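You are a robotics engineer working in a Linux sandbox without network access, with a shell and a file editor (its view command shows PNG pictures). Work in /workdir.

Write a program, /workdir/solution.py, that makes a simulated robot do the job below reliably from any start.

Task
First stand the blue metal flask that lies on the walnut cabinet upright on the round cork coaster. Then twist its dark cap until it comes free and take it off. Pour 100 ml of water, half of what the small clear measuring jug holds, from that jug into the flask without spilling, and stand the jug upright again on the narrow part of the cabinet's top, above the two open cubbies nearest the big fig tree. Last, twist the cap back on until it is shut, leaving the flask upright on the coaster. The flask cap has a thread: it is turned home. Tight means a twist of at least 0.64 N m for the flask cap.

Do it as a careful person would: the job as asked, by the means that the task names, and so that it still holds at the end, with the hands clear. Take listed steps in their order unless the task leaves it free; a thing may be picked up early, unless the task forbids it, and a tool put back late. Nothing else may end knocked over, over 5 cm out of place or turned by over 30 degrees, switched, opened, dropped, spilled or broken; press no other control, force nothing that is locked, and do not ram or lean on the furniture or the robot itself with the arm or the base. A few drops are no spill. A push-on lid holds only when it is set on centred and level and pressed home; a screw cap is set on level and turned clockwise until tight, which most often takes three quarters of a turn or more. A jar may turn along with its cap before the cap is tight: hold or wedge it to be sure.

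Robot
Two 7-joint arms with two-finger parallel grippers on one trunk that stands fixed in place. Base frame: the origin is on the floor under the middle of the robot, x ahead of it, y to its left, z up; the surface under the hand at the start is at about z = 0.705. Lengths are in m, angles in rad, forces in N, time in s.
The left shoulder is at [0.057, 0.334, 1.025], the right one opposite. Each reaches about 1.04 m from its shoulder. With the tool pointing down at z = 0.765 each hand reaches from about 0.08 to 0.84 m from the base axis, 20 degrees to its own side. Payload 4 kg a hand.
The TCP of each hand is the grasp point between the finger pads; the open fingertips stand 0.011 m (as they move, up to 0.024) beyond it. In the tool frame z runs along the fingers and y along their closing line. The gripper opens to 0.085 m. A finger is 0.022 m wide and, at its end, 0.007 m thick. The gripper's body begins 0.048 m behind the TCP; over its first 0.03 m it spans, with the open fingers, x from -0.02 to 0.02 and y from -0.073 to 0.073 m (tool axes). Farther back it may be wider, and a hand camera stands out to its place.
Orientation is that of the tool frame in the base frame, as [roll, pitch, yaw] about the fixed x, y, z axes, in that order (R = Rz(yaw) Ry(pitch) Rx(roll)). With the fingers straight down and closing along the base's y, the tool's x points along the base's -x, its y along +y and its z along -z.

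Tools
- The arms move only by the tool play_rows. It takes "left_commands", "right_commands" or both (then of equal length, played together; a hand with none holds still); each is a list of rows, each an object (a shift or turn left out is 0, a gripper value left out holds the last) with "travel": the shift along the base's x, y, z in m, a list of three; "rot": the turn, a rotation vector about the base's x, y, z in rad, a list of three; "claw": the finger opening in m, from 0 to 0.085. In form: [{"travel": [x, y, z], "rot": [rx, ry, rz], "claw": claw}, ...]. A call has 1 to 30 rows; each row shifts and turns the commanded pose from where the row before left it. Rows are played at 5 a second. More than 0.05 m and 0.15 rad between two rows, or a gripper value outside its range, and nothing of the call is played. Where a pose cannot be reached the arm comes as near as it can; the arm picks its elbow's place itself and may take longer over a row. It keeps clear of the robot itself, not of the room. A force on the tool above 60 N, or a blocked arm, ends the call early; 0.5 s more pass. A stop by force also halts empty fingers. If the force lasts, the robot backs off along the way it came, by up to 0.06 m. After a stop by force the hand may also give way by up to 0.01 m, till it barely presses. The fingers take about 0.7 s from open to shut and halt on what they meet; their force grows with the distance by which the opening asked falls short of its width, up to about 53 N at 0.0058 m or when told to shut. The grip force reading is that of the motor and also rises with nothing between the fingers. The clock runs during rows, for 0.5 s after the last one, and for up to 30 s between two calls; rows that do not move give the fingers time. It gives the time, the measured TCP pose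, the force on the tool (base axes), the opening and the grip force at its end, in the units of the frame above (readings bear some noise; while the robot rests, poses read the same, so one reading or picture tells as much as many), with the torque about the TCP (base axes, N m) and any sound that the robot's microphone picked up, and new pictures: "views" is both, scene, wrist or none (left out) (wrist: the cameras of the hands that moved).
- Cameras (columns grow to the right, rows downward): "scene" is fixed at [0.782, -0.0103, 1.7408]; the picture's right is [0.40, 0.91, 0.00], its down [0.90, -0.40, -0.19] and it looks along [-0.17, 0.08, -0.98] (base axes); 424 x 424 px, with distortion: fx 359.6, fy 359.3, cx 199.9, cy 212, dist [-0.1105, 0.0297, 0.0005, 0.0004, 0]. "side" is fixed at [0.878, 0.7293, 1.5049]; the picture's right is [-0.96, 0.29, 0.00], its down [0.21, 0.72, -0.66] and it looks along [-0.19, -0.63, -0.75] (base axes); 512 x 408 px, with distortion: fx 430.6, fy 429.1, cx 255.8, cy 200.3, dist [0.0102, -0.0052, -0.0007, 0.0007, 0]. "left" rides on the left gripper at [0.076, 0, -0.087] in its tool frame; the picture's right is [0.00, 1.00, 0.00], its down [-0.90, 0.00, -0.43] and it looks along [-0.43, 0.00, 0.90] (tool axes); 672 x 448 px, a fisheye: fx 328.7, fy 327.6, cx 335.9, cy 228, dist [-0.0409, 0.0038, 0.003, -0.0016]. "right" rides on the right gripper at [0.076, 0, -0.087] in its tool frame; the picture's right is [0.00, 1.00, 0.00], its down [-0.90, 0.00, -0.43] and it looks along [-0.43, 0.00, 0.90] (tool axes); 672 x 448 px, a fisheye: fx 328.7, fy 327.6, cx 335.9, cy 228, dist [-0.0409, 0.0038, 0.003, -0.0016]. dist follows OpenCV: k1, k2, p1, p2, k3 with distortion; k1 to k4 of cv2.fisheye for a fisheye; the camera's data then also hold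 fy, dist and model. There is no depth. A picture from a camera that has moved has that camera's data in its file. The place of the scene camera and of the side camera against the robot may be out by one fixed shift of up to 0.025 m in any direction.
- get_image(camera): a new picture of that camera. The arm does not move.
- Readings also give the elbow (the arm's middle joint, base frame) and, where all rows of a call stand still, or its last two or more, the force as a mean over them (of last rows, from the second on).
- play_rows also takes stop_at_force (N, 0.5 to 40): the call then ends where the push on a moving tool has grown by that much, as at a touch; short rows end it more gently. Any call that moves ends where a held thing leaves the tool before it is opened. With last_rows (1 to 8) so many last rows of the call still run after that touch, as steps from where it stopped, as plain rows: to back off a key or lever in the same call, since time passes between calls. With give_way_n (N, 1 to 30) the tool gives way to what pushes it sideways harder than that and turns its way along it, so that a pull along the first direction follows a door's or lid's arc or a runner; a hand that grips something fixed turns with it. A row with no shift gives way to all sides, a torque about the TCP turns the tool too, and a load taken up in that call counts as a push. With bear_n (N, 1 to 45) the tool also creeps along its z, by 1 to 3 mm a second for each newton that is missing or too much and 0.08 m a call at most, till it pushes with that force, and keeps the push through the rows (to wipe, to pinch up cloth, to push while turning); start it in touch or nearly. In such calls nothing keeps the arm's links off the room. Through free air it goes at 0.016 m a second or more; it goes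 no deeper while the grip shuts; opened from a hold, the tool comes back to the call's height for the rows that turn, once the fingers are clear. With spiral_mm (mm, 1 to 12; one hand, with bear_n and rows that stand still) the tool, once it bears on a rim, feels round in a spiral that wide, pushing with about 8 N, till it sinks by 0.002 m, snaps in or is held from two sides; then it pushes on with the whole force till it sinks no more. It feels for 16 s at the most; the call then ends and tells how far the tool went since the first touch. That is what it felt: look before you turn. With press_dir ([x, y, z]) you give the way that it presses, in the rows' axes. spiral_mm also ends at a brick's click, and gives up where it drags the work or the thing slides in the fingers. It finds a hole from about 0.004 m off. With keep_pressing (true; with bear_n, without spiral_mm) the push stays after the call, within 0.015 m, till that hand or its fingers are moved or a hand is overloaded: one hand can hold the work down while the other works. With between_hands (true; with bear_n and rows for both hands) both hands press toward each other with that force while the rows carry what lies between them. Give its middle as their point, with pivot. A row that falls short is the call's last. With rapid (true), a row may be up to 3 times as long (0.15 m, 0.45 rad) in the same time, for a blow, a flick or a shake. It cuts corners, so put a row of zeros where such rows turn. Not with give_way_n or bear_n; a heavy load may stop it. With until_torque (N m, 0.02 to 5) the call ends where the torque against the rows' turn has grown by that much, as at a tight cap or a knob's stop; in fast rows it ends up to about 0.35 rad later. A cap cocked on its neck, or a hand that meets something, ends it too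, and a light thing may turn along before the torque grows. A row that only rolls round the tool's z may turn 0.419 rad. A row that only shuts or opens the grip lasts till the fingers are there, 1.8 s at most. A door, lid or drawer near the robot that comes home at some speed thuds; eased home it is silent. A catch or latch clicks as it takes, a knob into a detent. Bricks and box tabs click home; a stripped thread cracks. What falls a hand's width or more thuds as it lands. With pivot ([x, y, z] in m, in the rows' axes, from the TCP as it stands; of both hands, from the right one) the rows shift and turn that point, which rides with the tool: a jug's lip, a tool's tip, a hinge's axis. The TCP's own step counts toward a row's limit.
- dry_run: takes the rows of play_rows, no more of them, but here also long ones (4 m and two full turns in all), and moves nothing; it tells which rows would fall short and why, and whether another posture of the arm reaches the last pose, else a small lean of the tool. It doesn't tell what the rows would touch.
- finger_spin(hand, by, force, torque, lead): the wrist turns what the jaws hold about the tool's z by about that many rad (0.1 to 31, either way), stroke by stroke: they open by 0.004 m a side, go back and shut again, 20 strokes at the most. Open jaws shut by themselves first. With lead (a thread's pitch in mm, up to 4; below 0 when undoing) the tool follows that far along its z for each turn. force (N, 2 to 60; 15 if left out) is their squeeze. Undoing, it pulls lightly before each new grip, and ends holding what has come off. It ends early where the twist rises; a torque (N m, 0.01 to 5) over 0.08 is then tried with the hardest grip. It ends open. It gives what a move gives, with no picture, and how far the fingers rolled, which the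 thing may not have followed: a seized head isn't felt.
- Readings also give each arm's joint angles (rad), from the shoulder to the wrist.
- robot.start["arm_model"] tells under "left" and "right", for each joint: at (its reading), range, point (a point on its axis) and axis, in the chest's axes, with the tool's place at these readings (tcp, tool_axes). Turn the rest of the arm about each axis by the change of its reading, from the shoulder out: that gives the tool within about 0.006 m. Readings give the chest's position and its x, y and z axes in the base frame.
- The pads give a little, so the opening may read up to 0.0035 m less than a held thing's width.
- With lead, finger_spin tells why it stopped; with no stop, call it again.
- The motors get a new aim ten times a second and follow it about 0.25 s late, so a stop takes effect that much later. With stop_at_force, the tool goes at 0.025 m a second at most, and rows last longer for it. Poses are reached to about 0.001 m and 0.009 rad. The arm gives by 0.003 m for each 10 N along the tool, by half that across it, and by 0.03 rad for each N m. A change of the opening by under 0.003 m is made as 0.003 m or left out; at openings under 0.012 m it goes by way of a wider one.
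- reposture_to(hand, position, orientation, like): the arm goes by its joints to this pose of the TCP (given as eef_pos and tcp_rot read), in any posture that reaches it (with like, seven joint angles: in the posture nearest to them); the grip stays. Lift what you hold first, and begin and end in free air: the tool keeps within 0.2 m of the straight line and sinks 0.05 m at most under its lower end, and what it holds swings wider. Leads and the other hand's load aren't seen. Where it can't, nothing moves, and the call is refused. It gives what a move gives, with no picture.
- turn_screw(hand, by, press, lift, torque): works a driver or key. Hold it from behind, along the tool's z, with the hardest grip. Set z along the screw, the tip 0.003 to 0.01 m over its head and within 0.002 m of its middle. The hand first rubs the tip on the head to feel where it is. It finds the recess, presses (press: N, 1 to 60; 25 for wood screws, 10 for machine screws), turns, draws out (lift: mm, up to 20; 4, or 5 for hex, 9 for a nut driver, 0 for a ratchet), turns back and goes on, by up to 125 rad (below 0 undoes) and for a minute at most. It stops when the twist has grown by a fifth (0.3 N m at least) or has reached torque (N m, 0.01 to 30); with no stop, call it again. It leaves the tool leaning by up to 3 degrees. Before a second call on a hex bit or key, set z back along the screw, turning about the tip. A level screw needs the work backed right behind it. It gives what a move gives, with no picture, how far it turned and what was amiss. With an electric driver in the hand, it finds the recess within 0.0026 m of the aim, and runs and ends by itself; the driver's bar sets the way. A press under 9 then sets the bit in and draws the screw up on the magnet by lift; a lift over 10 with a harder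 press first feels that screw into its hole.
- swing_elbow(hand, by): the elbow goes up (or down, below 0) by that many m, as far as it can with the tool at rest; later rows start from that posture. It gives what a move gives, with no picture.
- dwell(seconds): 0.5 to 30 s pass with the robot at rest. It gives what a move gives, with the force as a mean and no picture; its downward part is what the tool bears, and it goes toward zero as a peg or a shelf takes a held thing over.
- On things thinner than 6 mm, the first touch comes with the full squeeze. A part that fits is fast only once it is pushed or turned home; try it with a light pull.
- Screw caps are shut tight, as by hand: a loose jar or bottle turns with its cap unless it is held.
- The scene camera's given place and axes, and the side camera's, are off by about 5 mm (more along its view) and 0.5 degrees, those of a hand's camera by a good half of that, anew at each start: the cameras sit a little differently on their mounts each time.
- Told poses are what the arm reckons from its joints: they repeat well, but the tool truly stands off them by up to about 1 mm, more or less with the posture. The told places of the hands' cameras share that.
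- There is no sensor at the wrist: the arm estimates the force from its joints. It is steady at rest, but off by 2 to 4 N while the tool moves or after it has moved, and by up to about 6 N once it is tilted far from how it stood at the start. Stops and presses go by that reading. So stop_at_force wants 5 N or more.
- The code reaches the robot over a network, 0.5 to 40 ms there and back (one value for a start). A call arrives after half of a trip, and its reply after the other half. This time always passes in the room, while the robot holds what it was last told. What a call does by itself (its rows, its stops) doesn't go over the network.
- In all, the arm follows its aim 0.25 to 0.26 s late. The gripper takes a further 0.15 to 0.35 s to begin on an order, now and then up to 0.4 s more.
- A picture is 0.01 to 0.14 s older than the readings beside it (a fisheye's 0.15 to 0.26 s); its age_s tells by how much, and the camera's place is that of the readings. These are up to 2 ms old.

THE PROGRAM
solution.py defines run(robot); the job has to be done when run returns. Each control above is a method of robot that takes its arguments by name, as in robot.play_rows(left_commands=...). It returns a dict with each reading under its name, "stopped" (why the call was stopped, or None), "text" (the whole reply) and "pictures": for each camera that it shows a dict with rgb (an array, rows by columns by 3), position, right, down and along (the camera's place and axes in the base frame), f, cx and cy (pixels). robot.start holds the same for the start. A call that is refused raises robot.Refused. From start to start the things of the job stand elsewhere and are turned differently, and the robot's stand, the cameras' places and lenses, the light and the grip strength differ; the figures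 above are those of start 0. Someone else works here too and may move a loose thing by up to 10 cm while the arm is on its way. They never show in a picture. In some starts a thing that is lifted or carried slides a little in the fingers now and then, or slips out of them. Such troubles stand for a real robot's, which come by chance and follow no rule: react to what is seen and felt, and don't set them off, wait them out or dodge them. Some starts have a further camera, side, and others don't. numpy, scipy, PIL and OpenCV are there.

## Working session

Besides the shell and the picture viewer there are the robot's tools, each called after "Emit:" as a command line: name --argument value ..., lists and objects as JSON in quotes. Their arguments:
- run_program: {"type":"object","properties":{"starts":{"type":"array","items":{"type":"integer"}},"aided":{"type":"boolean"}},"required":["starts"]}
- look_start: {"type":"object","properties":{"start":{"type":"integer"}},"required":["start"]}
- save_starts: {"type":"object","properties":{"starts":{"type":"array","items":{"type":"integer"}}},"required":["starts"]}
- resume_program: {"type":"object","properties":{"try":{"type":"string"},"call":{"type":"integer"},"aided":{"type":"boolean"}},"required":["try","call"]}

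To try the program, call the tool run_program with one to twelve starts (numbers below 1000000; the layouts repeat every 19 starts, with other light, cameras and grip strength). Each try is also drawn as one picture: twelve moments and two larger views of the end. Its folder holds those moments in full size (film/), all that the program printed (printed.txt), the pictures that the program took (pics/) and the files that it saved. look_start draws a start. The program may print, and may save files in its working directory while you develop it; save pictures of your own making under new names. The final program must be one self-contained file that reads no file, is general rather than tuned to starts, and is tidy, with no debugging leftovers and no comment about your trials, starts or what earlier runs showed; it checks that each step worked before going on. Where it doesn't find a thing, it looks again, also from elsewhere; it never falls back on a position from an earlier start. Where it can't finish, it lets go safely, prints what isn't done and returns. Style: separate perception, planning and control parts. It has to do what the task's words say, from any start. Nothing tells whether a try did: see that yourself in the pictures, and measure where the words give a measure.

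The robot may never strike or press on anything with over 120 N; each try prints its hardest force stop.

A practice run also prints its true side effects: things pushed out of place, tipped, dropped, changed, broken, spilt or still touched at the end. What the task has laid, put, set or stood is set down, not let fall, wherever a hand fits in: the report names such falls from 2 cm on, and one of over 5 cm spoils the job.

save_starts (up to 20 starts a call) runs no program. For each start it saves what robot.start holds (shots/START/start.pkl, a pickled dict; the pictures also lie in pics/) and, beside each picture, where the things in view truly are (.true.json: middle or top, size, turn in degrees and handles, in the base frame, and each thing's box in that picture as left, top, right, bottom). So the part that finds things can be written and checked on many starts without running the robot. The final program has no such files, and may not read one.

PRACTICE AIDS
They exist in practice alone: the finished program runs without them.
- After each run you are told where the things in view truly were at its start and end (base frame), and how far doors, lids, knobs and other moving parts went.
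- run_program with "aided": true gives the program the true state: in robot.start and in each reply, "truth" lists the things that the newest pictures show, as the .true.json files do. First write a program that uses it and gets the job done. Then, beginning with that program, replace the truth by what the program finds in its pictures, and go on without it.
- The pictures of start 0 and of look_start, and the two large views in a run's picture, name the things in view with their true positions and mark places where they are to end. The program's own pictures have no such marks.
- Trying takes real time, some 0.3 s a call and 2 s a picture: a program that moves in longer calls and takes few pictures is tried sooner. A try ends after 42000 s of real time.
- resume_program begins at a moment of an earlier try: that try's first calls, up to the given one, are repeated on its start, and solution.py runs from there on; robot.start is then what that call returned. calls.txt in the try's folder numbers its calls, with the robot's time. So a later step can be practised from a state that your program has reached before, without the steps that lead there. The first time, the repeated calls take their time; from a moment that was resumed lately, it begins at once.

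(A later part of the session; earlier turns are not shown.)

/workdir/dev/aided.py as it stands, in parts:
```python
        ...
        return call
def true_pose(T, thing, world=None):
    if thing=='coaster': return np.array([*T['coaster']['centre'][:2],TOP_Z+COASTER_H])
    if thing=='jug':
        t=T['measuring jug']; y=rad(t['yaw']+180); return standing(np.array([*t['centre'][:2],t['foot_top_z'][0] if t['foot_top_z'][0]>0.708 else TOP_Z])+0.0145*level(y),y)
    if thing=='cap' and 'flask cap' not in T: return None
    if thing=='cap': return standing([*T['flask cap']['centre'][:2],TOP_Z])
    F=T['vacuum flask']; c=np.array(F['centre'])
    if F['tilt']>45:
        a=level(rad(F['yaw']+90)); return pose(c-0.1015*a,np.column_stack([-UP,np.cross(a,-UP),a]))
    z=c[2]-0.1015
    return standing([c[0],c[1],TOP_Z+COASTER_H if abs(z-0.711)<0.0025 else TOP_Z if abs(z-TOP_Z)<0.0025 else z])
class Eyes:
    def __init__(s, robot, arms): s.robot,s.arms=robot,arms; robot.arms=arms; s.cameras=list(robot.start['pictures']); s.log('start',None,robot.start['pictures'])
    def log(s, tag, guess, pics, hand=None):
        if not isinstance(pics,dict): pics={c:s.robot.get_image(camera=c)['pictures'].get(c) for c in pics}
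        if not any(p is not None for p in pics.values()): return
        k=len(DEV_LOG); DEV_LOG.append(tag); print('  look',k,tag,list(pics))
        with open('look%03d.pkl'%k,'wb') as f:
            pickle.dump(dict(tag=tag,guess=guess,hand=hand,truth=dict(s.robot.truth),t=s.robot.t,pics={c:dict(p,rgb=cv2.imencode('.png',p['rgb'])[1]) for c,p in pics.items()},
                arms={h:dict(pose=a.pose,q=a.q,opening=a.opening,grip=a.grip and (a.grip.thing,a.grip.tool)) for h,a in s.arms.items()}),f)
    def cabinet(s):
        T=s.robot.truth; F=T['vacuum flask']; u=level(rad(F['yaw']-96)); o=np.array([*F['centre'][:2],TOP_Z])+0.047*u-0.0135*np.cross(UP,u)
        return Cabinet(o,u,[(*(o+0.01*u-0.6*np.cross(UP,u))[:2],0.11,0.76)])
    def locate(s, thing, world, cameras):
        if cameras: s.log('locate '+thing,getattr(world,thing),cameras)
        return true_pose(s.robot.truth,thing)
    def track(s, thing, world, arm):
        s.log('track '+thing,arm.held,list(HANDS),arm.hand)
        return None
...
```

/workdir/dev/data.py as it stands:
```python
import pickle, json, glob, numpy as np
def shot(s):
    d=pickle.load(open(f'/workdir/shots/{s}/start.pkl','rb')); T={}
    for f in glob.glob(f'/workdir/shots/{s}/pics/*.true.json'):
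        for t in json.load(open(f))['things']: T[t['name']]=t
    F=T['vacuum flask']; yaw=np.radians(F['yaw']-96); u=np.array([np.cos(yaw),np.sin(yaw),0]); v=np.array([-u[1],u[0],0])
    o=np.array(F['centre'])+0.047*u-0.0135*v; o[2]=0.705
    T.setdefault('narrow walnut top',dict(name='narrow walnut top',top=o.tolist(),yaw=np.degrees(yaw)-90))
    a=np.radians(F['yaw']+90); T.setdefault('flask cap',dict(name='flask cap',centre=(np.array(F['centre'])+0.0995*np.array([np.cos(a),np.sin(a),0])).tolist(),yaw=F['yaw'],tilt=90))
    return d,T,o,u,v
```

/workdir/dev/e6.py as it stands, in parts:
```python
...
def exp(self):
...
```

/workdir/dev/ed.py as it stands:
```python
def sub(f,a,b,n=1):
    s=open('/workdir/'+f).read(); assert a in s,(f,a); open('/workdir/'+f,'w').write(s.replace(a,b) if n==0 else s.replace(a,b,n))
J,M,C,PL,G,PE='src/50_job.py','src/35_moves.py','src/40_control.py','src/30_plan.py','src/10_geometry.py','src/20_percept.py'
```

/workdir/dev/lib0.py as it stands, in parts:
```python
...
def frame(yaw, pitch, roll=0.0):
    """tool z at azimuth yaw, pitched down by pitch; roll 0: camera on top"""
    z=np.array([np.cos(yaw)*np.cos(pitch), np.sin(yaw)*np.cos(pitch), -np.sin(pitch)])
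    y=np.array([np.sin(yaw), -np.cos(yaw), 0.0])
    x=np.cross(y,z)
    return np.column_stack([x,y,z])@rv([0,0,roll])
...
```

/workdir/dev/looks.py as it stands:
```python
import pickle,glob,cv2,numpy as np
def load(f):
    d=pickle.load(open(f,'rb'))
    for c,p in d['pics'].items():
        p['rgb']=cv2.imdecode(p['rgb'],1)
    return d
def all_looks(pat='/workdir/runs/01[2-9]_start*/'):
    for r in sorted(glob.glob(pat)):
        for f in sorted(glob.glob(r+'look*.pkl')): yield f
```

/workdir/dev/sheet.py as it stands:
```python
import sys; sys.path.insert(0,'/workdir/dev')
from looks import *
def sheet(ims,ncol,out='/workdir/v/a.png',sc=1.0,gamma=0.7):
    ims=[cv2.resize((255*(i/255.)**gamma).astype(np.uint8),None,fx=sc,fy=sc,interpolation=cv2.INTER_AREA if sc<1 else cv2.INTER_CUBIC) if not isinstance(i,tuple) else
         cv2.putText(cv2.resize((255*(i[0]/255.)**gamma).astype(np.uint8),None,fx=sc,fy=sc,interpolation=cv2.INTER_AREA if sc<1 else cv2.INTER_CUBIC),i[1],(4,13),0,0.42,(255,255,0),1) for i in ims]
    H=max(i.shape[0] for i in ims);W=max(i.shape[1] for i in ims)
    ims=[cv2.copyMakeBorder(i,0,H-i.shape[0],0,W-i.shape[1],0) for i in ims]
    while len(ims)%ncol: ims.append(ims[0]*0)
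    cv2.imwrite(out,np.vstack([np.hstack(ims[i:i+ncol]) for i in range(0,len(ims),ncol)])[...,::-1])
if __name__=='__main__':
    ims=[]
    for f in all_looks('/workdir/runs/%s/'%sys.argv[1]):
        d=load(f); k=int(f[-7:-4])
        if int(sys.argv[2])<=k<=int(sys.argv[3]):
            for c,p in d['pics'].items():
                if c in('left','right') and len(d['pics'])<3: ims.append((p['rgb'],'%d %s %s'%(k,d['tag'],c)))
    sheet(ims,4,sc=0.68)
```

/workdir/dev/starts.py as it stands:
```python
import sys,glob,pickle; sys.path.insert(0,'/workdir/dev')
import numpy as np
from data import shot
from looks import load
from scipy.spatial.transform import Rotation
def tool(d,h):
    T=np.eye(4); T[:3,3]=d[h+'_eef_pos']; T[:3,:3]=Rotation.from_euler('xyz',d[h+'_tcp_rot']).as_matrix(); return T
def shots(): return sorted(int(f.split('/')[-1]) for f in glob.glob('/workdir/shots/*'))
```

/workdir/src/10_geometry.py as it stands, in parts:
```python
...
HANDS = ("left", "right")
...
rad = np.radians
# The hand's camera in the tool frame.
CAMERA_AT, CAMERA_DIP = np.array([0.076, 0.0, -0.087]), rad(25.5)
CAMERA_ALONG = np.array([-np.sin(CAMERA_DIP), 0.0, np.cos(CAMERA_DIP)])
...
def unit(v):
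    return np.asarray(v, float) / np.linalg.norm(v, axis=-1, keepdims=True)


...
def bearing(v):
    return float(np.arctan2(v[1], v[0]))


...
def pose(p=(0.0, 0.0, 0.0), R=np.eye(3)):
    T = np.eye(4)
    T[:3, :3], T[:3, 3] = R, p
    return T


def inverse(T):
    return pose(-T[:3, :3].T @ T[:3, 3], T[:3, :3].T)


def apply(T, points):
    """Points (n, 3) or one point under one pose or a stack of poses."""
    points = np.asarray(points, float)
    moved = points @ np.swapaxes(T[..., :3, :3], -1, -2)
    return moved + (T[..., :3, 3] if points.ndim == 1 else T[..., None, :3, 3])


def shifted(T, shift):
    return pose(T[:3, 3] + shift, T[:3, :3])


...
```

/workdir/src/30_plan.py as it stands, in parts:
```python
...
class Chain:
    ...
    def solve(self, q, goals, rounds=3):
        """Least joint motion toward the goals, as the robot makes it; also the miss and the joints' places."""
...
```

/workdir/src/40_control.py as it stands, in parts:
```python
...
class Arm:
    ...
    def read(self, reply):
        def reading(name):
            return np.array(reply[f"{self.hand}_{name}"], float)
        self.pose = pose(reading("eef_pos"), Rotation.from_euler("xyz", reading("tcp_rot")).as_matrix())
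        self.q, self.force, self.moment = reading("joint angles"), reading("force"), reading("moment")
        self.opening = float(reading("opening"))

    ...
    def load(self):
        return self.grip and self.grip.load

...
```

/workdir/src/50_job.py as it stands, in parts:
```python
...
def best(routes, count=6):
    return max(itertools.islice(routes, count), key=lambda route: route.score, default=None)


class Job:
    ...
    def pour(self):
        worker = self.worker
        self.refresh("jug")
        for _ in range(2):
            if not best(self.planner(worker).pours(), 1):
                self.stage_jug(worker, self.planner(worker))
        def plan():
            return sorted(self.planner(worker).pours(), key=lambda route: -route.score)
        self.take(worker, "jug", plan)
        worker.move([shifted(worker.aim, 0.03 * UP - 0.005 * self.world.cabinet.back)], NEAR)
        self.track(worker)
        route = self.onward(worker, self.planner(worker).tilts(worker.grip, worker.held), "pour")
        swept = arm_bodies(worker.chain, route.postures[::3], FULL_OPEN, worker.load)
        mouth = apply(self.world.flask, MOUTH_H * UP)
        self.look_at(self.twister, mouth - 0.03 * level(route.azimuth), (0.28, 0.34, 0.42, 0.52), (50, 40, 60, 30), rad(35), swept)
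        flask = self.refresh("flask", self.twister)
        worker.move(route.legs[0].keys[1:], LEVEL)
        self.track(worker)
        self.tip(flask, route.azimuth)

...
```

View /workdir/v/a.png

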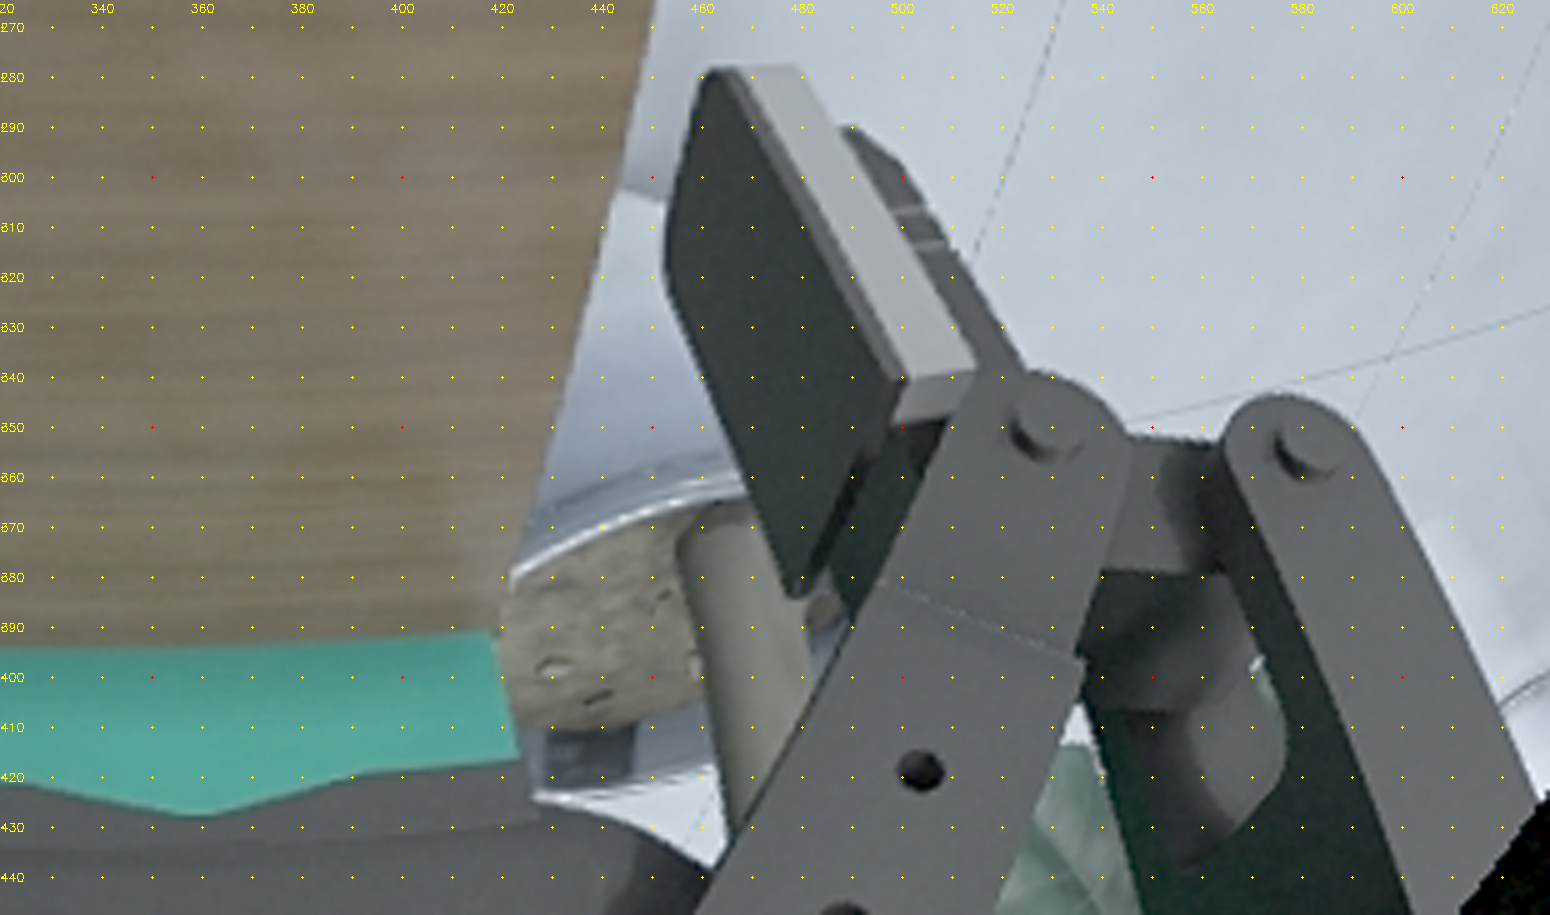

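```bash
cd /workdir && cat > src/20_views.py <<'E'
# ----------------------------------------------------------------------------------------------
# Perception: pictures, and fitting the outline of a known shape to them
# ----------------------------------------------------------------------------------------------

class View:
    """A picture, the pose of its camera, and balls that may hide things from it."""

    def __init__(self, picture, place, blocks=np.zeros((0, 4))):
        self.place, self.blocks = place, blocks[np.linalg.norm(blocks[:, :3] - place[:3, 3], axis=1) > blocks[:, 3] + 0.01]
        self.focal, self.centre = np.array([picture["f"], picture["fy"]]), np.array([picture["cx"], picture["cy"]])
        self.dist, self.fisheye = picture["dist"], picture["model"] == "fisheye"
        self.rgb = cv2.GaussianBlur(np.asarray(picture["rgb"], np.float32), (0, 0), 0.8)

    def project(self, points):
        x, y, z = np.moveaxis((points - self.place[:3, 3]) @ self.place[:3, :3], -1, 0)
        k = self.dist
        if self.fisheye:
            r = np.hypot(x, y) + 1e-12
            angle = np.minimum(np.arctan2(r, z), 1.5)
            scale = angle * np.polyval([*k[::-1], 1], angle ** 2) / r
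            u, v = x * scale, y * scale
        else:
            a, b = np.clip([x, y] / np.maximum(z, 1e-6), -1.2, 1.2)
            r2 = a * a + b * b
            scale = np.polyval([k[4], k[1], k[0], 1], r2) + 2 * (k[2] * b + k[3] * a)
            u, v = a * scale + k[3] * r2, b * scale + k[2] * r2
        return np.stack([u, v], -1) * self.focal + self.centre

    def colours(self, pixels):
        flat = np.asarray(pixels, np.float32).reshape(-1, 2)
        rows = np.resize(flat, (len(flat) // 512 + 1, 512, 2))
        found = cv2.remap(self.rgb, rows, None, cv2.INTER_LINEAR, borderMode=cv2.BORDER_REPLICATE)
        return found.reshape(-1, 3)[:len(flat)].reshape(*pixels.shape[:-1], 3)

    def shows(self, points):
        """Whether points lie within the picture with nothing before them."""
        pixels = self.project(points)
        shown = ((pixels > 3) & (pixels < np.array(self.rgb.shape[1::-1]) - 4)).all(-1)
        if self.fisheye:
            shown &= np.linalg.norm(pixels - self.centre, axis=-1) < 1.02 * self.focal[0]
        rays, centres = points - self.place[:3, 3], self.blocks[:, :3] - self.place[:3, 3]
        along = unit(rays) @ centres.T
        before = (along > 0) & (along < np.linalg.norm(rays, axis=-1)[..., None])
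        return shown & ~(before & ((centres ** 2).sum(1) - along ** 2 < self.blocks[:, 3] ** 2)).any(-1)


class Edge:
    """Points of an edge with its direction and its outer side there, and the change of colour that marks it."""

    def __init__(self, cue, points, along, out, visible=True):
        self.cue, self.visible = cue, visible
        self.points, self.along, self.out = np.broadcast_arrays(points, along, out)


class Outline:
    """The edges of a shape as one view shows them, for a stack of poses."""

    def __init__(self, view, shape, poses):
        self.view, turned = view, np.swapaxes(poses[:, :3, :3], 1, 2)
        edges = list(shape((turned @ (view.place[:3, 3] - poses[:, :3, 3])[..., None])[..., 0]))
        counts = [edge.points.shape[-2] for edge in edges]
        self.cues = [(edge.cue, slice(end - n, end)) for edge, n, end in zip(edges, counts, np.cumsum(counts))]
        points, along, out = (np.concatenate([getattr(edge, name) @ turned for edge in edges], 1)
                              for name in ("points", "along", "out"))
        points += poses[:, None, :3, 3]
        self.pixels = view.project(points)
        along, out = (view.project(points + 1e-3 * unit(d)) - self.pixels for d in (along, out))
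        normals = unit(along[..., ::-1] * [1, -1] + 1e-9)
        self.normals = np.where((normals * out).sum(-1, keepdims=True) < 0, -normals, normals)
        visible = [np.broadcast_to(edge.visible, (len(poses), n)) for edge, n in zip(edges, counts)]
        self.shown = view.shows(points) & np.concatenate(visible, 1)

    def responses(self, offsets, width, poses=slice(None)):
        """How much the picture looks like each point's edge, at these offsets (px) across it."""
        inside, outside = (self.view.colours(self.pixels[poses, :, None] + self.normals[poses, :, None] * (offsets + d)[:, None])
                           for d in (-width, width))
        return np.concatenate([cue(inside[:, part], outside[:, part]) for cue, part in self.cues], 1)


class Fit:
    """Seeks the parameters under which a shape's edges lie on those of the pictures.

    model maps a stack of parameters to the shape and its poses; spreads tell how far each may be off.
    """

    WIDTH, STEP = 1.5, 0.5

    def __init__(self, views, model, spreads, searches=(1.0, 0.3)):
        self.views, self.model, self.spreads = views, model, np.array(spreads, float)
        self.x, self.random = np.zeros(len(spreads)), np.random.default_rng(0)
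        for scale in searches:
            self.search(scale)
        for _ in range(3):
            self.polish()
        self.values = self.x * self.spreads
        self.pose = model(self.values[None])[1][0]

    def measure(self, scale):
        """Offsets across the edges, the responses there, and how the parameters move each point across its edge."""
        shape, poses = self.model((self.x + np.vstack([0 * self.x, 0.02 * np.eye(len(self.x))])) * self.spreads)
        outlines = [Outline(view, shape, poses) for view in self.views]
        slopes = np.concatenate([(((o.pixels[1:] - o.pixels[0]) * o.normals[0]).sum(-1).T / 0.02)[o.shown[0]] for o in outlines])
        reach = int(np.clip(2.5 * scale * np.linalg.norm(slopes, axis=1).max(initial=0), 3, 90))
        offsets = np.arange(-reach, reach + self.STEP, self.STEP)
        responses = [o.responses(offsets, self.WIDTH, slice(1))[0, o.shown[0]] for o in outlines]
        return offsets, np.concatenate(responses), slopes

    def search(self, scale):
        """Tries many changes of the parameters on ever sharper responses, and keeps the best."""
        offsets, responses, slopes = self.measure(scale)
        seeds, rows = np.zeros((1, len(self.x))), np.arange(len(slopes))
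        if not len(rows):
            return
        for spread in scale * np.array([1, 0.4, 0.16, 0.06]):
            blur = 0.25 * spread * np.median(np.linalg.norm(slopes, axis=1)) / self.STEP
            wide = ndimage.maximum_filter1d(np.tanh(responses), int(2 * blur) | 1, axis=1)
            wide = ndimage.gaussian_filter1d(wide, max(blur, 1.0), axis=1, mode="constant")
            tries = np.vstack([seeds, np.resize(seeds, (1500, len(self.x))) + spread * self.random.normal(size=(1500, len(self.x)))])
            columns = np.clip(np.rint((tries @ slopes.T - offsets[0]) / self.STEP).astype(int), 0, len(offsets) - 1)
            scores = wide[rows, columns].mean(1) - 0.004 * ((self.x + tries) ** 2).sum(1)
            seeds = tries[np.argsort(-scores)[:25]]
        self.x = self.x + seeds[0]

    def polish(self):
        """Least squares on the edges found close by; also rates the fit."""
        offsets, responses, slopes = self.measure(0.0)
        step = np.zeros(len(self.x))
        for _ in range(4):
            near = responses * np.exp(-0.5 * ((offsets - (slopes @ step)[:, None]) / 2.0) ** 2)
            strength = near.max(1, initial=0)
            peak = np.maximum(responses - 0.6 * strength[:, None], 0) * (np.abs(offsets - offsets[near.argmax(1), None]) < 1.6)
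            found = peak @ offsets / (peak.sum(1) + 1e-9)
            support = np.tanh(strength) / (1 + ((found - slopes @ step) / 1.2) ** 4)
            weights = support ** 2 / 1.5 ** 2
            normal = slopes.T @ (weights[:, None] * slopes) + np.eye(len(step))
            step = np.linalg.solve(normal, slopes.T @ (weights * found) - self.x)
        self.x = self.x + step
        self.count, self.score = len(support), support.sum() / (len(support) + 10)
        self.errors = np.sqrt(np.diag(np.linalg.inv(normal))) * self.spreads


def nudged(T, values, centre=None):
    """A stack of poses: T shifted and turned by each row of six values, along and about the axes of centre."""
    centre = T if centre is None else centre
    moves = np.tile(np.eye(4), (len(values), 1, 1))
    moves[:, :3, 3], moves[:, :3, :3] = values[:, :3], Rotation.from_rotvec(values[:, 3:6]).as_matrix()
    return centre @ moves @ inverse(centre) @ T


def logs(rgb):
    return np.log(rgb + 8)


def contrast(inside, outside):
    return np.linalg.norm(logs(inside) - logs(outside), axis=-1) / 0.4


def straight(cue, corners, counts, across):
    """Edges from corner to corner; their outer side lies to the right when seen against across."""
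    for a, b, n in zip(corners, corners[1:], counts):
        a, b = np.array(a, float), np.array(b, float)
        yield Edge(cue, a + np.outer((np.arange(n) + 0.5) / n, b - a), b - a, np.cross(b - a, across))
E
cat > dev/pl.py <<'E'
"""loads the program's parts for offline work"""
import sys,glob,os; sys.path.insert(0,'/workdir/dev')
for f in sorted(glob.glob('/workdir/src/[0-9]*.py')): exec(compile(open(f).read(),f,'exec'))
from starts import tool,shots
from data import shot
from looks import load,all_looks
from sheet import sheet
import time,pickle
np.set_printoptions(precision=4,suppress=True,linewidth=220)
def told(p): return pose(p['position'],Rotation.from_matrix(np.array([p['right'],p['down'],p['along']]).T).as_matrix())
def unproject(v,uv):
    uv=np.asarray(uv,float); xy=(uv-v.centre)/v.focal; rd=np.linalg.norm(xy,axis=-1); th=rd.copy()
    for _ in range(15): th=rd/np.polyval([*v.dist[::-1],1],th**2)
    return np.concatenate([xy*(np.sin(th)/rd)[...,None],np.cos(th)[...,None]],-1)@v.place[:3,:3].T
def draw(view,shape,T,k=1,box=None,img=None,col=(255,255,0),ticks=False):
    o=Outline(view,shape,T[None]); 
    im=cv2.resize(np.clip(view.rgb,0,255).astype(np.uint8),None,fx=k,fy=k,interpolation=cv2.INTER_CUBIC) if img is None else img
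    r=np.tanh(o.responses(np.array([-.5,0,.5]),1.5)[0].max(-1))
    for p,n,s,q in zip(o.pixels[0],o.normals[0],o.shown[0],r):
        if not np.isfinite(p).all(): continue
        c=tuple(int(x) for x in np.rint((p+.5)*k-.5))
        cv2.circle(im,c,0 if k<2 else 1,(col if q>0.5 else (255,0,0)) if s else (0,0,255),-1)
        if ticks: cv2.line(im,c,tuple(int(x) for x in c+n*5),(255,0,255))
    if box:
        P=o.pixels[0]*k; c=(P.min(0)+P.max(0))/2; x0,y0=np.clip(c-np.array(box)/2,0,np.maximum(np.array(im.shape[1::-1])-box,0)).astype(int); im=im[y0:y0+box[1],x0:x0+box[0]]
    return im
E
cat > dev/fingers.py <<'E'
from pl import *
MOUNT=pose(CAMERA_AT+[0.0003,0,0.0004],np.column_stack([[0,1,0],np.cross(CAMERA_ALONG,[0,1,0]),CAMERA_ALONG]))
pics=[(s,h,shot(s)[0]['pictures'][h]) for s in shots() for h in HANDS]
ref=View(pics[0][2],shifted(MOUNT,[0,-0.0045,0]))
# polylines of the right half in the reference picture: (col,row,tool x)
L=[[(359,427.5,.012),(390,419.7,.012),(422,416.6,.012)],
   [(463,437,.0195),(489,390,.0195)],
   [(478,383,-.011),(452.5,321,-.011)],[(453,310,-.008),(460,281,.009)],[(462,278.5,.011),(478,277.8,.011)],
   [(501,299,.007),(524,338,.007)],
   [(547,351.5,.0065),(562,353,.0065)],
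   [(593,354,.0135),(618,405,.0135)],
   [(467.5,280,.011),(500,339,.011)]]
C=[]
for l in L:
    l=np.array(l); r=unproject(ref,l[:,:2]); C.append(ref.place[:3,3]+r*((l[:,2]-ref.place[0,3])/r[:,0])[:,None])
def make(C):
    def shape(eye):
        for c in C:
            for m in (1,-1):
                cc=c*[1,m,1]; yield from straight(contrast,cc,np.maximum(4,(np.linalg.norm(np.diff(cc,axis=0),axis=1)/0.002).astype(int)),[m,0,0])
    return shape
def fitall(C):
    sh=make(C); out=[]
    for s,h,p in pics:
        v=View(p,MOUNT); out.append((v,Fit([v],lambda x:(sh,nudged(np.eye(4),x,MOUNT)),[.003]*3+[.005]*3)))
    return out
if __name__=='__main__':
    for c in C: print((c*1000).round(1).tolist())
    t=time.time(); F=fitall(C); print(time.time()-t)
    X=np.array([f.values for v,f in F])*1000; print(X.mean(0),X.std(0)); print(np.sort([f.score for v,f in F]).round(2))
    order=np.argsort([f.score for v,f in F])
    sheet([(draw(F[i][0],make(C),F[i][1].pose,2)[520:,120:1224],'%s %.2f'%(pics[i][:2],F[i][1].score)) for i in list(order[:3])+[0]],1)
E
cd dev && python3 fingers.py
```

```text
[[12.0, 0.4, -50.9], [12.0, 7.3, -49.2], [12.0, 14.6, -49.2]]
[[19.5, 19.6, -59.8], [19.5, 28.6, -49.2]]
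[[-11.0, 43.3, -25.2], [-11.0, 42.9, 8.2]]
[[-8.0, 43.5, 11.8], [9.0, 41.8, 8.4]]
[[11.0, 41.7, 7.1], [11.0, 48.4, 7.1]]
[[7.0, 55.9, -1.8], [7.0, 55.6, -23.3]]
[[6.5, 61.8, -30.6], [6.5, 67.3, -32.7]]
[[13.5, 71.5, -41.8], [13.5, 68.8, -62.2]]
[[11.0, 43.6, 6.0], [11.0, 43.8, -25.8]]
3.4803717136383057
[ 0.1044 -0.5233 -0.4049 -1.6917 -0.3166 -0.1653] [1.8986 1.6832 3.3386 1.9795 1.9365 2.639 ]
[0.62 0.63 0.63 0.64 0.64 0.64 0.65 0.65 0.65 0.65 0.66 0.66 0.66 0.66 0.66 0.66 0.66 0.66 0.66 0.67 0.67 0.67 0.67 0.67 0.67 0.67 0.67 0.67 0.67 0.67 0.67 0.67 0.67 0.68 0.68 0.68 0.68 0.68 0.68 0.69 0.69 0.7  0.7
 0.7  0.7  0.71 0.71 0.71 0.71 0.71 0.72 0.72 0.72 0.72 0.73 0.73 0.73 0.73 0.73 0.73 0.73 0.73 0.74 0.74 0.74 0.75 0.75 0.75 0.75 0.75 0.75 0.75 0.75 0.75 0.76 0.76 0.76 0.76 0.76 0.8 ]
```

View /workdir/v/a.png

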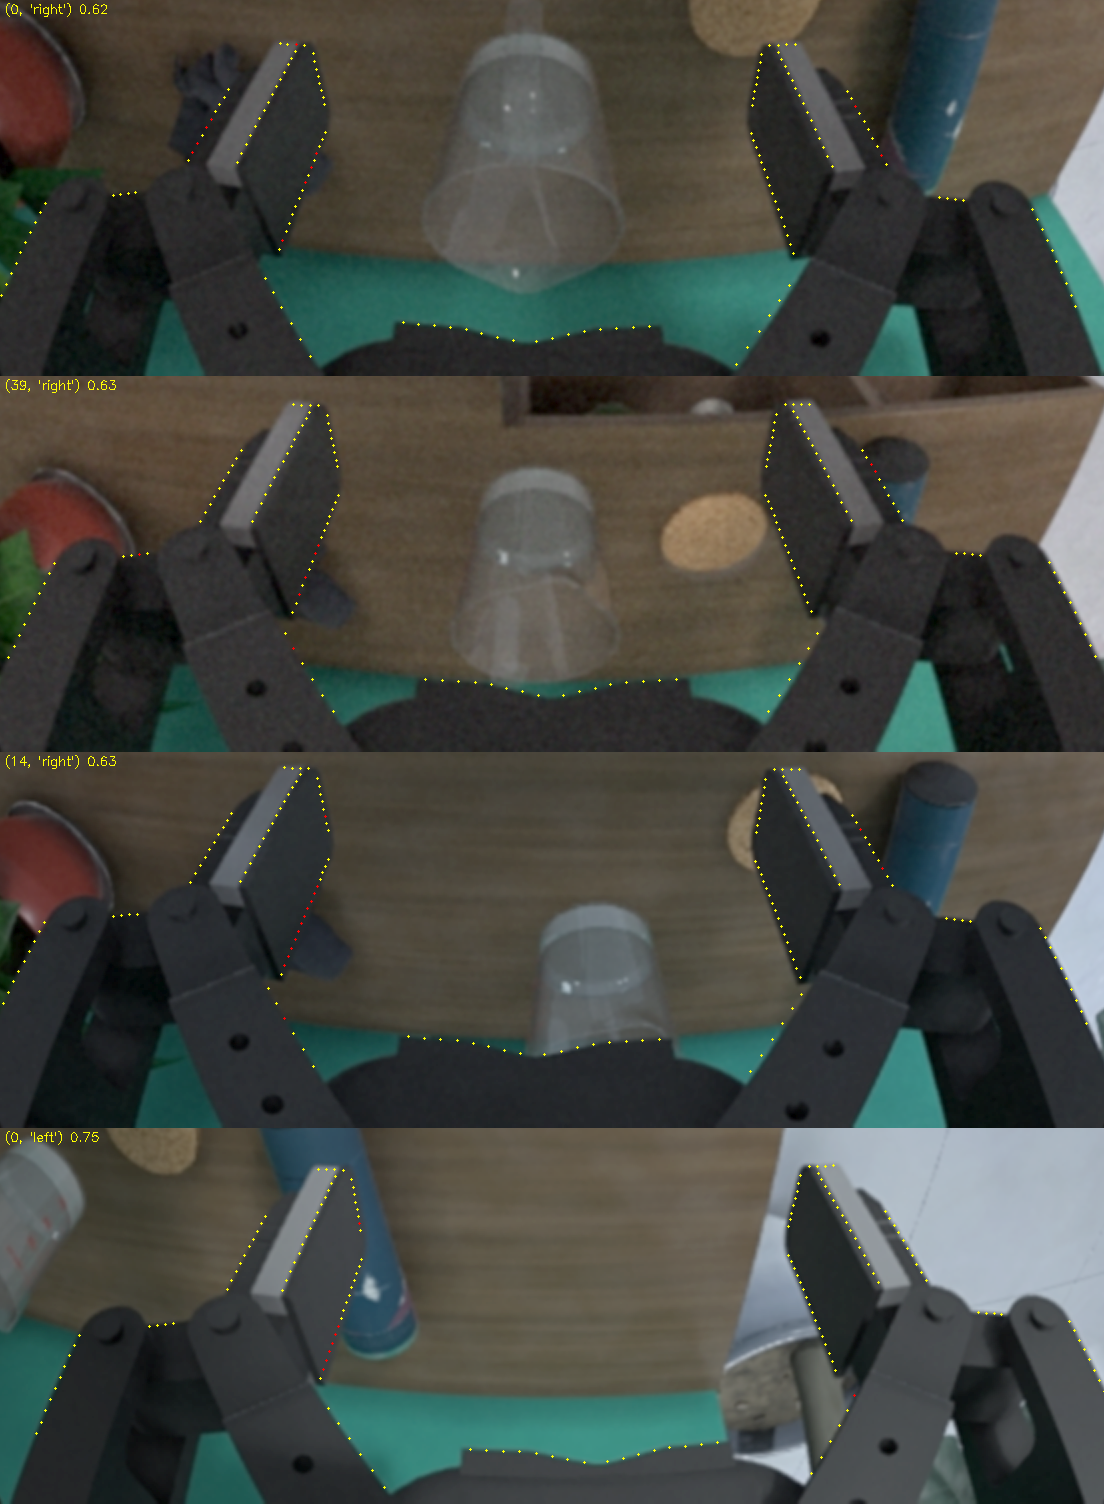

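```bash
cd /workdir && python3 - <<'E'
import sys; sys.path.insert(0,'dev')
from ed import *
V='/workdir/src/20_views.py'
sub(V,'''def logs(rgb):
    return np.log(rgb + 8)


def contrast(inside, outside):
    return np.linalg.norm(logs(inside) - logs(outside), axis=-1) / 0.4
''','''def rise(inside, outside):
    """Step of each colour across an edge, against the brightness about it."""
    return (inside - outside) / (ndimage.uniform_filter1d((inside + outside).mean(-1, keepdims=True), 25, axis=-2) / 2 + 10)


def contrast(inside, outside):
    return np.linalg.norm(rise(inside, outside), axis=-1) / 0.4
''')
sub(V,"        self.count, self.score","        self.found, self.support = found, support\n        self.count, self.score")
E
cat dev/ed.py; cat > dev/fingers_ba.py <<'E'
from fingers import *
from scipy.sparse import lil_matrix
sizes=[len(c) for c in C]; C0=np.concatenate(C); split=lambda a: np.split(a.reshape(-1,3),np.cumsum(sizes)[:-1])
for it in range(3):
    F=fitall(C); sh=make(C); obs=[]
    # weights of corners in each sample
    A=[];M=[];k0=0
    for c in C:
        for m in (1,-1):
            for j,n in enumerate(np.maximum(4,(np.linalg.norm(np.diff(c,axis=0),axis=1)/0.002).astype(int))):
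                for f in (np.arange(n)+.5)/n:
                    a=np.zeros(len(C0)); a[k0+j]=1-f; a[k0+j+1]=f; A.append(a); M.append([1,m,1])
        k0+=len(c)
    A=np.array(A);M=np.array(M)
    for v,f in F:
        f.polish(); x=f.x.copy(); o=Outline(v,sh,f.model(x[None]*f.spreads)[1]); off,r,sl=f.measure(0.)
        pk=np.maximum(r-0.6*r.max(1,keepdims=True),0); fd=pk@off/(pk.sum(1)+1e-9); w=np.tanh(r.max(1))*(np.abs(fd)<2)
        s=o.shown[0]; obs.append((s,o.pixels[0][s]+fd[:,None]*o.normals[0][s],o.normals[0][s],w))
    sp=np.array([.0025]*3+[.004]*3); nc=C0.size
    def res(z):
        P=(A@(C0+z[:nc].reshape(-1,3)*1e-3))*M; X=z[nc:].reshape(-1,6); T=nudged(np.eye(4),X*sp,MOUNT); out=[]
        for (v,f),(s,px,n,w),t in zip(F,obs,T): out.append(w*((v.project(apply(t,P[s]))-px)*n).sum(1)/1.5)
        return np.concatenate(out+[X.ravel(),z[:nc]/3,X.mean(0)*100])
    z=np.concatenate([(np.concatenate(C)-C0).ravel()*1e3,np.array([f.values/sp for v,f in F]).ravel()])
    r=least_squares(res,z,max_nfev=8); z=r.x; C=split(C0.ravel()+z[:nc]*1e-3); X=z[nc:].reshape(-1,6)*sp*1e3
    print(it,r.cost,np.sqrt(np.mean(r.fun[:-len(z)-6]**2))*1.5,X.mean(0),X.std(0),np.mean([f.score for v,f in F]))
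for c in C: print((c*1000).round(1).tolist())
pickle.dump(C,open('/tmp/C.pkl','wb'))
E
cd dev && time python3 fingers_ba.py
```

```text
def sub(f,a,b,n=1):
    s=open('/workdir/'+f).read(); assert a in s,(f,a); open('/workdir/'+f,'w').write(s.replace(a,b) if n==0 else s.replace(a,b,n))
J,M,C,PL,G,PE='src/50_job.py','src/35_moves.py','src/40_control.py','src/30_plan.py','src/10_geometry.py','src/20_percept.py'
0 530.2184617572336 0.36014326365142313 [ 0.1037 -0.0008 -0.0011  0.0001  0.028   0.0192] [1.8974 1.7204 3.3212 1.653  2.124  2.509 ] 0.6978667529459243
1 563.9837666861517 0.37147513342231037 [ 0.1324 -0.0009 -0.0009  0.0001  0.0256  0.0229] [1.8465 1.7196 3.3159 1.6828 2.2705 2.5235] 0.8392853340070057
2 530.6258528339451 0.35790895312236076 [ 0.1305 -0.0008 -0.001   0.0001  0.0312  0.0264] [1.8599 1.7199 3.3155 1.7495 2.2908 2.5547] 0.8541043383912662
[[12.5, 0.6, -51.2], [12.9, 7.6, -49.5], [12.8, 14.5, -49.5]]
[[18.6, 20.6, -59.1], [18.0, 29.3, -48.8]]
[[-8.5, 41.6, -25.1], [-8.1, 41.6, 8.3]]
[[-8.9, 41.7, 8.4], [7.9, 41.1, 8.2]]
[[11.7, 41.5, 6.9], [11.9, 48.4, 7.7]]
[[8.9, 54.5, -2.0], [8.9, 54.6, -23.4]]
[[8.8, 61.2, -32.6], [8.8, 66.7, -34.6]]
[[13.5, 72.2, -41.7], [13.4, 69.8, -62.0]]
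[[13.1, 42.6, 5.1], [13.2, 42.6, -26.1]]Traceback (most recent call last):
  File "<stdin>", line 4, in <module>
  File "/workdir/dev/ed.py", line 2, in sub
    s=open('/workdir/'+f).read(); assert a in s,(f,a); open('/workdir/'+f,'w').write(s.replace(a,b) if n==0 else s.replace(a,b,n))
      ~~~~^^^^^^^^^^^^^^^
FileNotFoundError: [Errno 2] No such file or directory: '/workdir//workdir/src/20_views.py'

real	1m29.075s
user	1m51.485s
sys	0m3.146s
```

```bash
cd /workdir && cat > dev/ed.py <<'E'
def sub(f,a,b,n=1):
    s=open('/workdir/'+f).read(); assert a in s,(f,a); open('/workdir/'+f,'w').write(s.replace(a,b) if n==0 else s.replace(a,b,n))
J,M,C,PL,G,V,PE,EY='src/50_job.py','src/35_moves.py','src/40_control.py','src/30_plan.py','src/10_geometry.py','src/20_views.py','src/22_shapes.py','src/25_eyes.py'
E
python3 - <<'E'
import sys; sys.path.insert(0,'dev')
from ed import *
sub(V,'''def logs(rgb):
    return np.log(rgb + 8)


def contrast(inside, outside):
    return np.linalg.norm(logs(inside) - logs(outside), axis=-1) / 0.4
''','''def rise(inside, outside):
    """Step of each colour across an edge, against the brightness about it."""
    return (inside - outside) / (ndimage.uniform_filter1d((inside + outside).mean(-1, keepdims=True), 25, axis=-2) / 2 + 10)


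def contrast(inside, outside):
    return np.linalg.norm(rise(inside, outside), axis=-1) / 0.4
''')
sub('dev/fingers_ba.py',"sizes=","C=[MOUNT[:3,3]+1.027*(c-MOUNT[:3,3]) for c in pickle.load(open('/tmp/C.pkl','rb'))]\nsizes=")
sub('dev/fingers_ba.py',"range(3)","range(2)")
sub('dev/fingers_ba.py',"X.mean(0)*100]","X.mean(0)*300,((C0+z[:nc].reshape(-1,3)*1e-3)[5:7,1]-0.0426)*3e4]")
sub('dev/fingers_ba.py',"/tmp/C.pkl','wb'","/workdir/dev/C.pkl','wb'")
E
cd dev && time python3 fingers_ba.py
```

```text
0 540.5783879769617 0.33060561309813474 [ 0.0963 -0.0001  0.      0.      0.0254 -0.0143] [1.8695 1.7294 3.3658 1.7907 2.1377 2.365 ] 0.8469025400731767
1 666.3274728504135 0.39782073274472163 [ 0.0949 -0.0001 -0.      0.      0.0248 -0.0137] [1.8718 1.7338 3.3643 1.8145 2.0595 2.4235] 0.8251878781319413
[[12.2, 1.5, -50.7], [12.4, 7.7, -49.1], [12.3, 14.9, -49.1]]
[[17.6, 23.3, -55.8], [17.5, 32.3, -45.1]]
[[-10.9, 42.6, -21.4], [-10.2, 42.6, 11.5]]
[[-11.1, 42.2, 9.0], [5.3, 41.8, 10.4]]
[[11.3, 42.9, 7.8], [10.8, 49.9, 9.0]]
[[7.6, 55.6, 0.7], [7.8, 55.6, -21.0]]
[[8.7, 62.9, -33.1], [7.4, 68.2, -32.9]]
[[12.2, 74.0, -39.3], [12.2, 71.4, -59.6]]
[[11.7, 43.6, 7.8], [12.2, 43.4, -22.8]]
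real	0m54.501s
user	1m8.217s
sys	0m2.273s
```

```bash
cd /workdir && python3 - <<'E'
import sys; sys.path.insert(0,'dev')
from ed import *
sub('dev/fingers_ba.py',"z[:nc]/3,","z[:nc]/0.3,")
sub('dev/fingers_ba.py',"X.mean(0)*300,((C0+z[:nc].reshape(-1,3)*1e-3)[5:7,1]-0.0426)*3e4]","X.mean(0)*300]")
sub('dev/fingers_ba.py',"range(2)","range(3)")
E
cd dev && time python3 fingers_ba.py
```

```text
0 548.3658842239787 0.3307871096685785 [ 0.1002 -0.0009  0.0001  0.0002  0.0255 -0.0152] [1.9004 1.7543 3.4011 1.7876 2.1838 2.3692] 0.8469025400731767
1 568.0341277932598 0.34003860597657687 [ 0.1002 -0.0009  0.0001  0.0002  0.0257 -0.0149] [1.8979 1.7563 3.4018 1.8425 2.2327 2.3669] 0.8526494655791245
2 570.8821242124922 0.3413482058743954 [ 0.1003 -0.0009  0.0001  0.0002  0.0257 -0.0148] [1.8945 1.7568 3.4028 1.8273 2.2486 2.3571] 0.8524331636090597
[[10.9, 0.6, -50.2], [11.2, 7.8, -48.5], [11.2, 14.9, -48.5]]
[[17.0, 21.1, -58.3], [16.4, 30.1, -47.7]]
[[-10.8, 42.6, -23.4], [-10.4, 42.6, 10.9]]
[[-11.2, 42.7, 10.9], [6.0, 42.1, 10.8]]
[[10.1, 42.6, 9.5], [10.1, 49.7, 10.2]]
[[7.2, 56.0, 0.3], [7.2, 56.1, -21.7]]
[[7.0, 62.9, -31.2], [7.4, 68.6, -32.9]]
[[11.9, 74.2, -40.5], [11.8, 71.6, -61.3]]
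[[11.5, 43.8, 7.6], [11.6, 43.8, -24.4]]
real	0m58.702s
user	1m15.698s
sys	0m2.070s
```

```bash
cd /workdir && cat > src/22_shapes.py <<'E'
# ----------------------------------------------------------------------------------------------
# Perception: the edges that each thing shows to an eye, in the thing's own frame
# ----------------------------------------------------------------------------------------------

# One half of the open gripper as its camera sees it, in mm in the tool frame.
FINGER_LINES = [[(10.9, 0.6, -50.2), (11.2, 7.8, -48.5), (11.2, 14.9, -48.5)],
                [(17.0, 21.1, -58.3), (16.4, 30.1, -47.7)], [(-10.8, 42.6, -23.4), (-10.4, 42.6, 10.9)],
                [(-11.2, 42.7, 10.9), (6.0, 42.1, 10.8)], [(10.1, 42.6, 9.5), (10.1, 49.7, 10.2)],
                [(7.2, 56.0, 0.3), (7.2, 56.1, -21.7)], [(7.0, 62.9, -31.2), (7.4, 68.6, -32.9)],
                [(11.9, 74.2, -40.5), (11.8, 71.6, -61.3)], [(11.5, 43.8, 7.6), (11.6, 43.8, -24.4)]]


def finger_edges(eyes):
    for line, side in itertools.product(FINGER_LINES, (1, -1)):
        yield from straight(contrast, np.array(line) * [1e-3, side * 1e-3, 1e-3], 0.002, (side, 0, 0))
E
python3 - <<'E'
import sys; sys.path.insert(0,'dev')
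from ed import *
sub(V,'''def straight(cue, corners, counts, across):
    """Edges from corner to corner; their outer side lies to the right when seen against across."""
    for a, b, n in zip(corners, corners[1:], counts):
        a, b = np.array(a, float), np.array(b, float)
''','''def straight(cue, corners, spacing, across):
    """Edges from corner to corner; their outer side lies to the right when seen against across."""
    corners = np.array(corners, float)
    for a, b in zip(corners, corners[1:]):
        n = max(3, int(np.linalg.norm(b - a) / spacing))
''')
sub(G,'''CAMERA_AT, CAMERA_DIP = np.array([0.076, 0.0, -0.087]), rad(25.5)''','''CAMERA_AT, CAMERA_DIP = np.array([0.0763, 0.0, -0.0866]), rad(25.5)''')
E
cat >> dev/pl.py <<'E'
MOUNT=pose(CAMERA_AT,np.column_stack([[0,1,0],np.cross(CAMERA_ALONG,[0,1,0]),CAMERA_ALONG]))
import functools
def mount_of(p):
    f=Fit([View(p,MOUNT)],lambda x:(finger_edges,nudged(np.eye(4),x,MOUNT)),[.002,.002,.0035]+[.004]*3)
    return inverse(f.pose)@MOUNT
@functools.cache
def mounts(run):
    d=load(run+'/look000.pkl'); return {h:mount_of(d['pics'][h]) for h in HANDS}
def hview(f,h,d=None):
    d=d or load(f); return View(d['pics'][h],d['arms'][h]['pose']@mounts(os.path.dirname(f))[h])
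_src=open('/workdir/dev/aided.py').read(); exec(_src[_src.index('def true_pose'):_src.index('class Eyes')])
def ortho(v,T,ex,ey,o,w,h,res,gain=2.2,step=0.01):
    a=np.arange(w[0],w[1],res); b=np.arange(h[1],h[0],-res)
    P=np.asarray(o,float)+a[None,:,None]*np.asarray(ex)+b[:,None,None]*np.asarray(ey)
    im=np.clip(v.colours(v.project(P@T[:3,:3].T+T[:3,3]))*gain,0,255).astype(np.uint8).copy()
    for x in np.arange(np.ceil(w[0]/step)*step,w[1],step):
        i=int(round((x-w[0])/res))
        if round(x*1000)%20==0: cv2.putText(im,'%d'%round(x*1000),(i-10,im.shape[0]-4),0,0.35,(255,255,0))
        for y in np.arange(np.ceil(h[0]/step)*step,h[1],step):
            j=int(round((h[1]-y)/res)); cv2.circle(im,(i,j),0,(255,255,0),-1)
            if x<w[0]+step: cv2.putText(im,'%d'%round(y*1000),(2,j+3),0,0.35,(255,255,0))
    return im
E
cd dev && python3 - <<'E'
from pl import *
ims=[]
for f in all_looks():
    d=load(f)
    if d['tag']=='locate jug' and len(d['pics'])==1:
        h=list(d['pics'])[0]; v=hview(f,h,d); J=true_pose(d['truth'],'jug'); e=apply(inverse(J),v.place[:3,3])
        print(f[14:],h,e,'el %.0f az %.0f'%(np.degrees(np.arctan2(e[2]-.1,np.hypot(*e[:2]))),np.degrees(bearing(e))),d['arms'][h]['opening'])
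        if f[-7:-4]=='001' and len(ims)<6: ims.append((ortho(v,J,[1,0,0],[0,1,0],[0,0,.145],(-.125,.09),(-.075,.075),.00035),f[14:]))
sheet(ims,3,gamma=1)
E
```

```text
012_start19/look001.pkl right [-0.1711  0.0116  0.3262] el 53 az 176 0.0853
012_start19/look012.pkl right [-0.1628  0.003   0.2966] el 50 az 179 0.0504
012_start19/look014.pkl right [-0.0942  0.1575  0.2217] el 34 az 121 0.032
012_start19/look020.pkl right [-0.0913  0.1595  0.2222] el 34 az 120 0.032
012_start21/look001.pkl right [-0.0253 -0.1228  0.3574] el 64 az -102 0.0852
012_start21/look002.pkl right [-0.095  -0.1572  0.2289] el 35 az -121 0.0319
012_start21/look014.pkl right [-0.0951 -0.1573  0.2294] el 35 az -121 0.0324
012_start21/look020.pkl right [-0.0978 -0.162   0.2285] el 34 az -121 0.0316
012_start24/look001.pkl right [ 0.0798 -0.1533  0.3225] el 52 az -63 0.0851
012_start24/look012.pkl right [-0.0955 -0.1522  0.2237] el 35 az -122 0.0319
012_start24/look018.pkl right [-0.0982 -0.1552  0.2225] el 34 az -122 0.0319
013_start39/look001.pkl right [0.157  0.0702 0.3262] el 53 az 24 0.0853
013_start42/look001.pkl right [-0.1188 -0.0398  0.3507] el 63 az -161 0.0853
013_start42/look002.pkl right [-0.1593 -0.0006  0.296 ] el 51 az -180 0.0503
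013_start42/look019.pkl right [-0.0957  0.1542  0.2226] el 34 az 122 0.032
013_start42/look025.pkl right [-0.0958  0.1581  0.2214] el 33 az 121 0.0316
013_start47/look001.pkl right [ 0.1306 -0.0047  0.3567] el 63 az -2 0.0851
013_start48/look001.pkl right [ 0.1254 -0.0245  0.3492] el 63 az -11 0.0853
013_start50/look001.pkl left [-0.0291 -0.1241  0.3487] el 63 az -103 0.0853
013_start50/look016.pkl left [-0.0939 -0.1522  0.2214] el 34 az -122 0.0325
013_start50/look022.pkl left [-0.0929 -0.1582  0.2217] el 34 az -120 0.032
013_start51/look001.pkl right [0.0969 0.0735 0.3448] el 64 az 37 0.0853
013_start53/look001.pkl right [-0.0831  0.0923  0.3507] el 64 az 132 0.0852
013_start53/look013.pkl right [-0.0563 -0.0387  0.3183] el 73 az -145 0.0399
013_start53/look015.pkl right [-0.1018  0.1529  0.2231] el 34 az 124 0.0316
013_start53/look021.pkl right [-0.0944  0.1574  0.2217] el 34 az 121 0.032
013_start56/look001.pkl right [-0.0449  0.1178  0.3497] el 63 az 111 0.0852
013_start56/look013.pkl right [-0.0946  0.1544  0.2212] el 34 az 122 0.0315
014_start24/look001.pkl right [ 0.08   -0.1527  0.323 ] el 52 az -62 0.0851
014_start24/look002.pkl right [-0.0961 -0.1525  0.223 ] el 34 az -122 0.0316
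014_start43/look001.pkl right [ 0.077  -0.1506  0.3228] el 53 az -63 0.0851
014_start43/look002.pkl right [-0.0951 -0.1529  0.2191] el 33 az -122 0.0317
014_start56/look001.pkl right [-0.0443  0.1173  0.3496] el 63 az 111 0.0852
014_start56/look002.pkl right [-0.0942  0.1536  0.2214] el 34 az 122 0.0324
```

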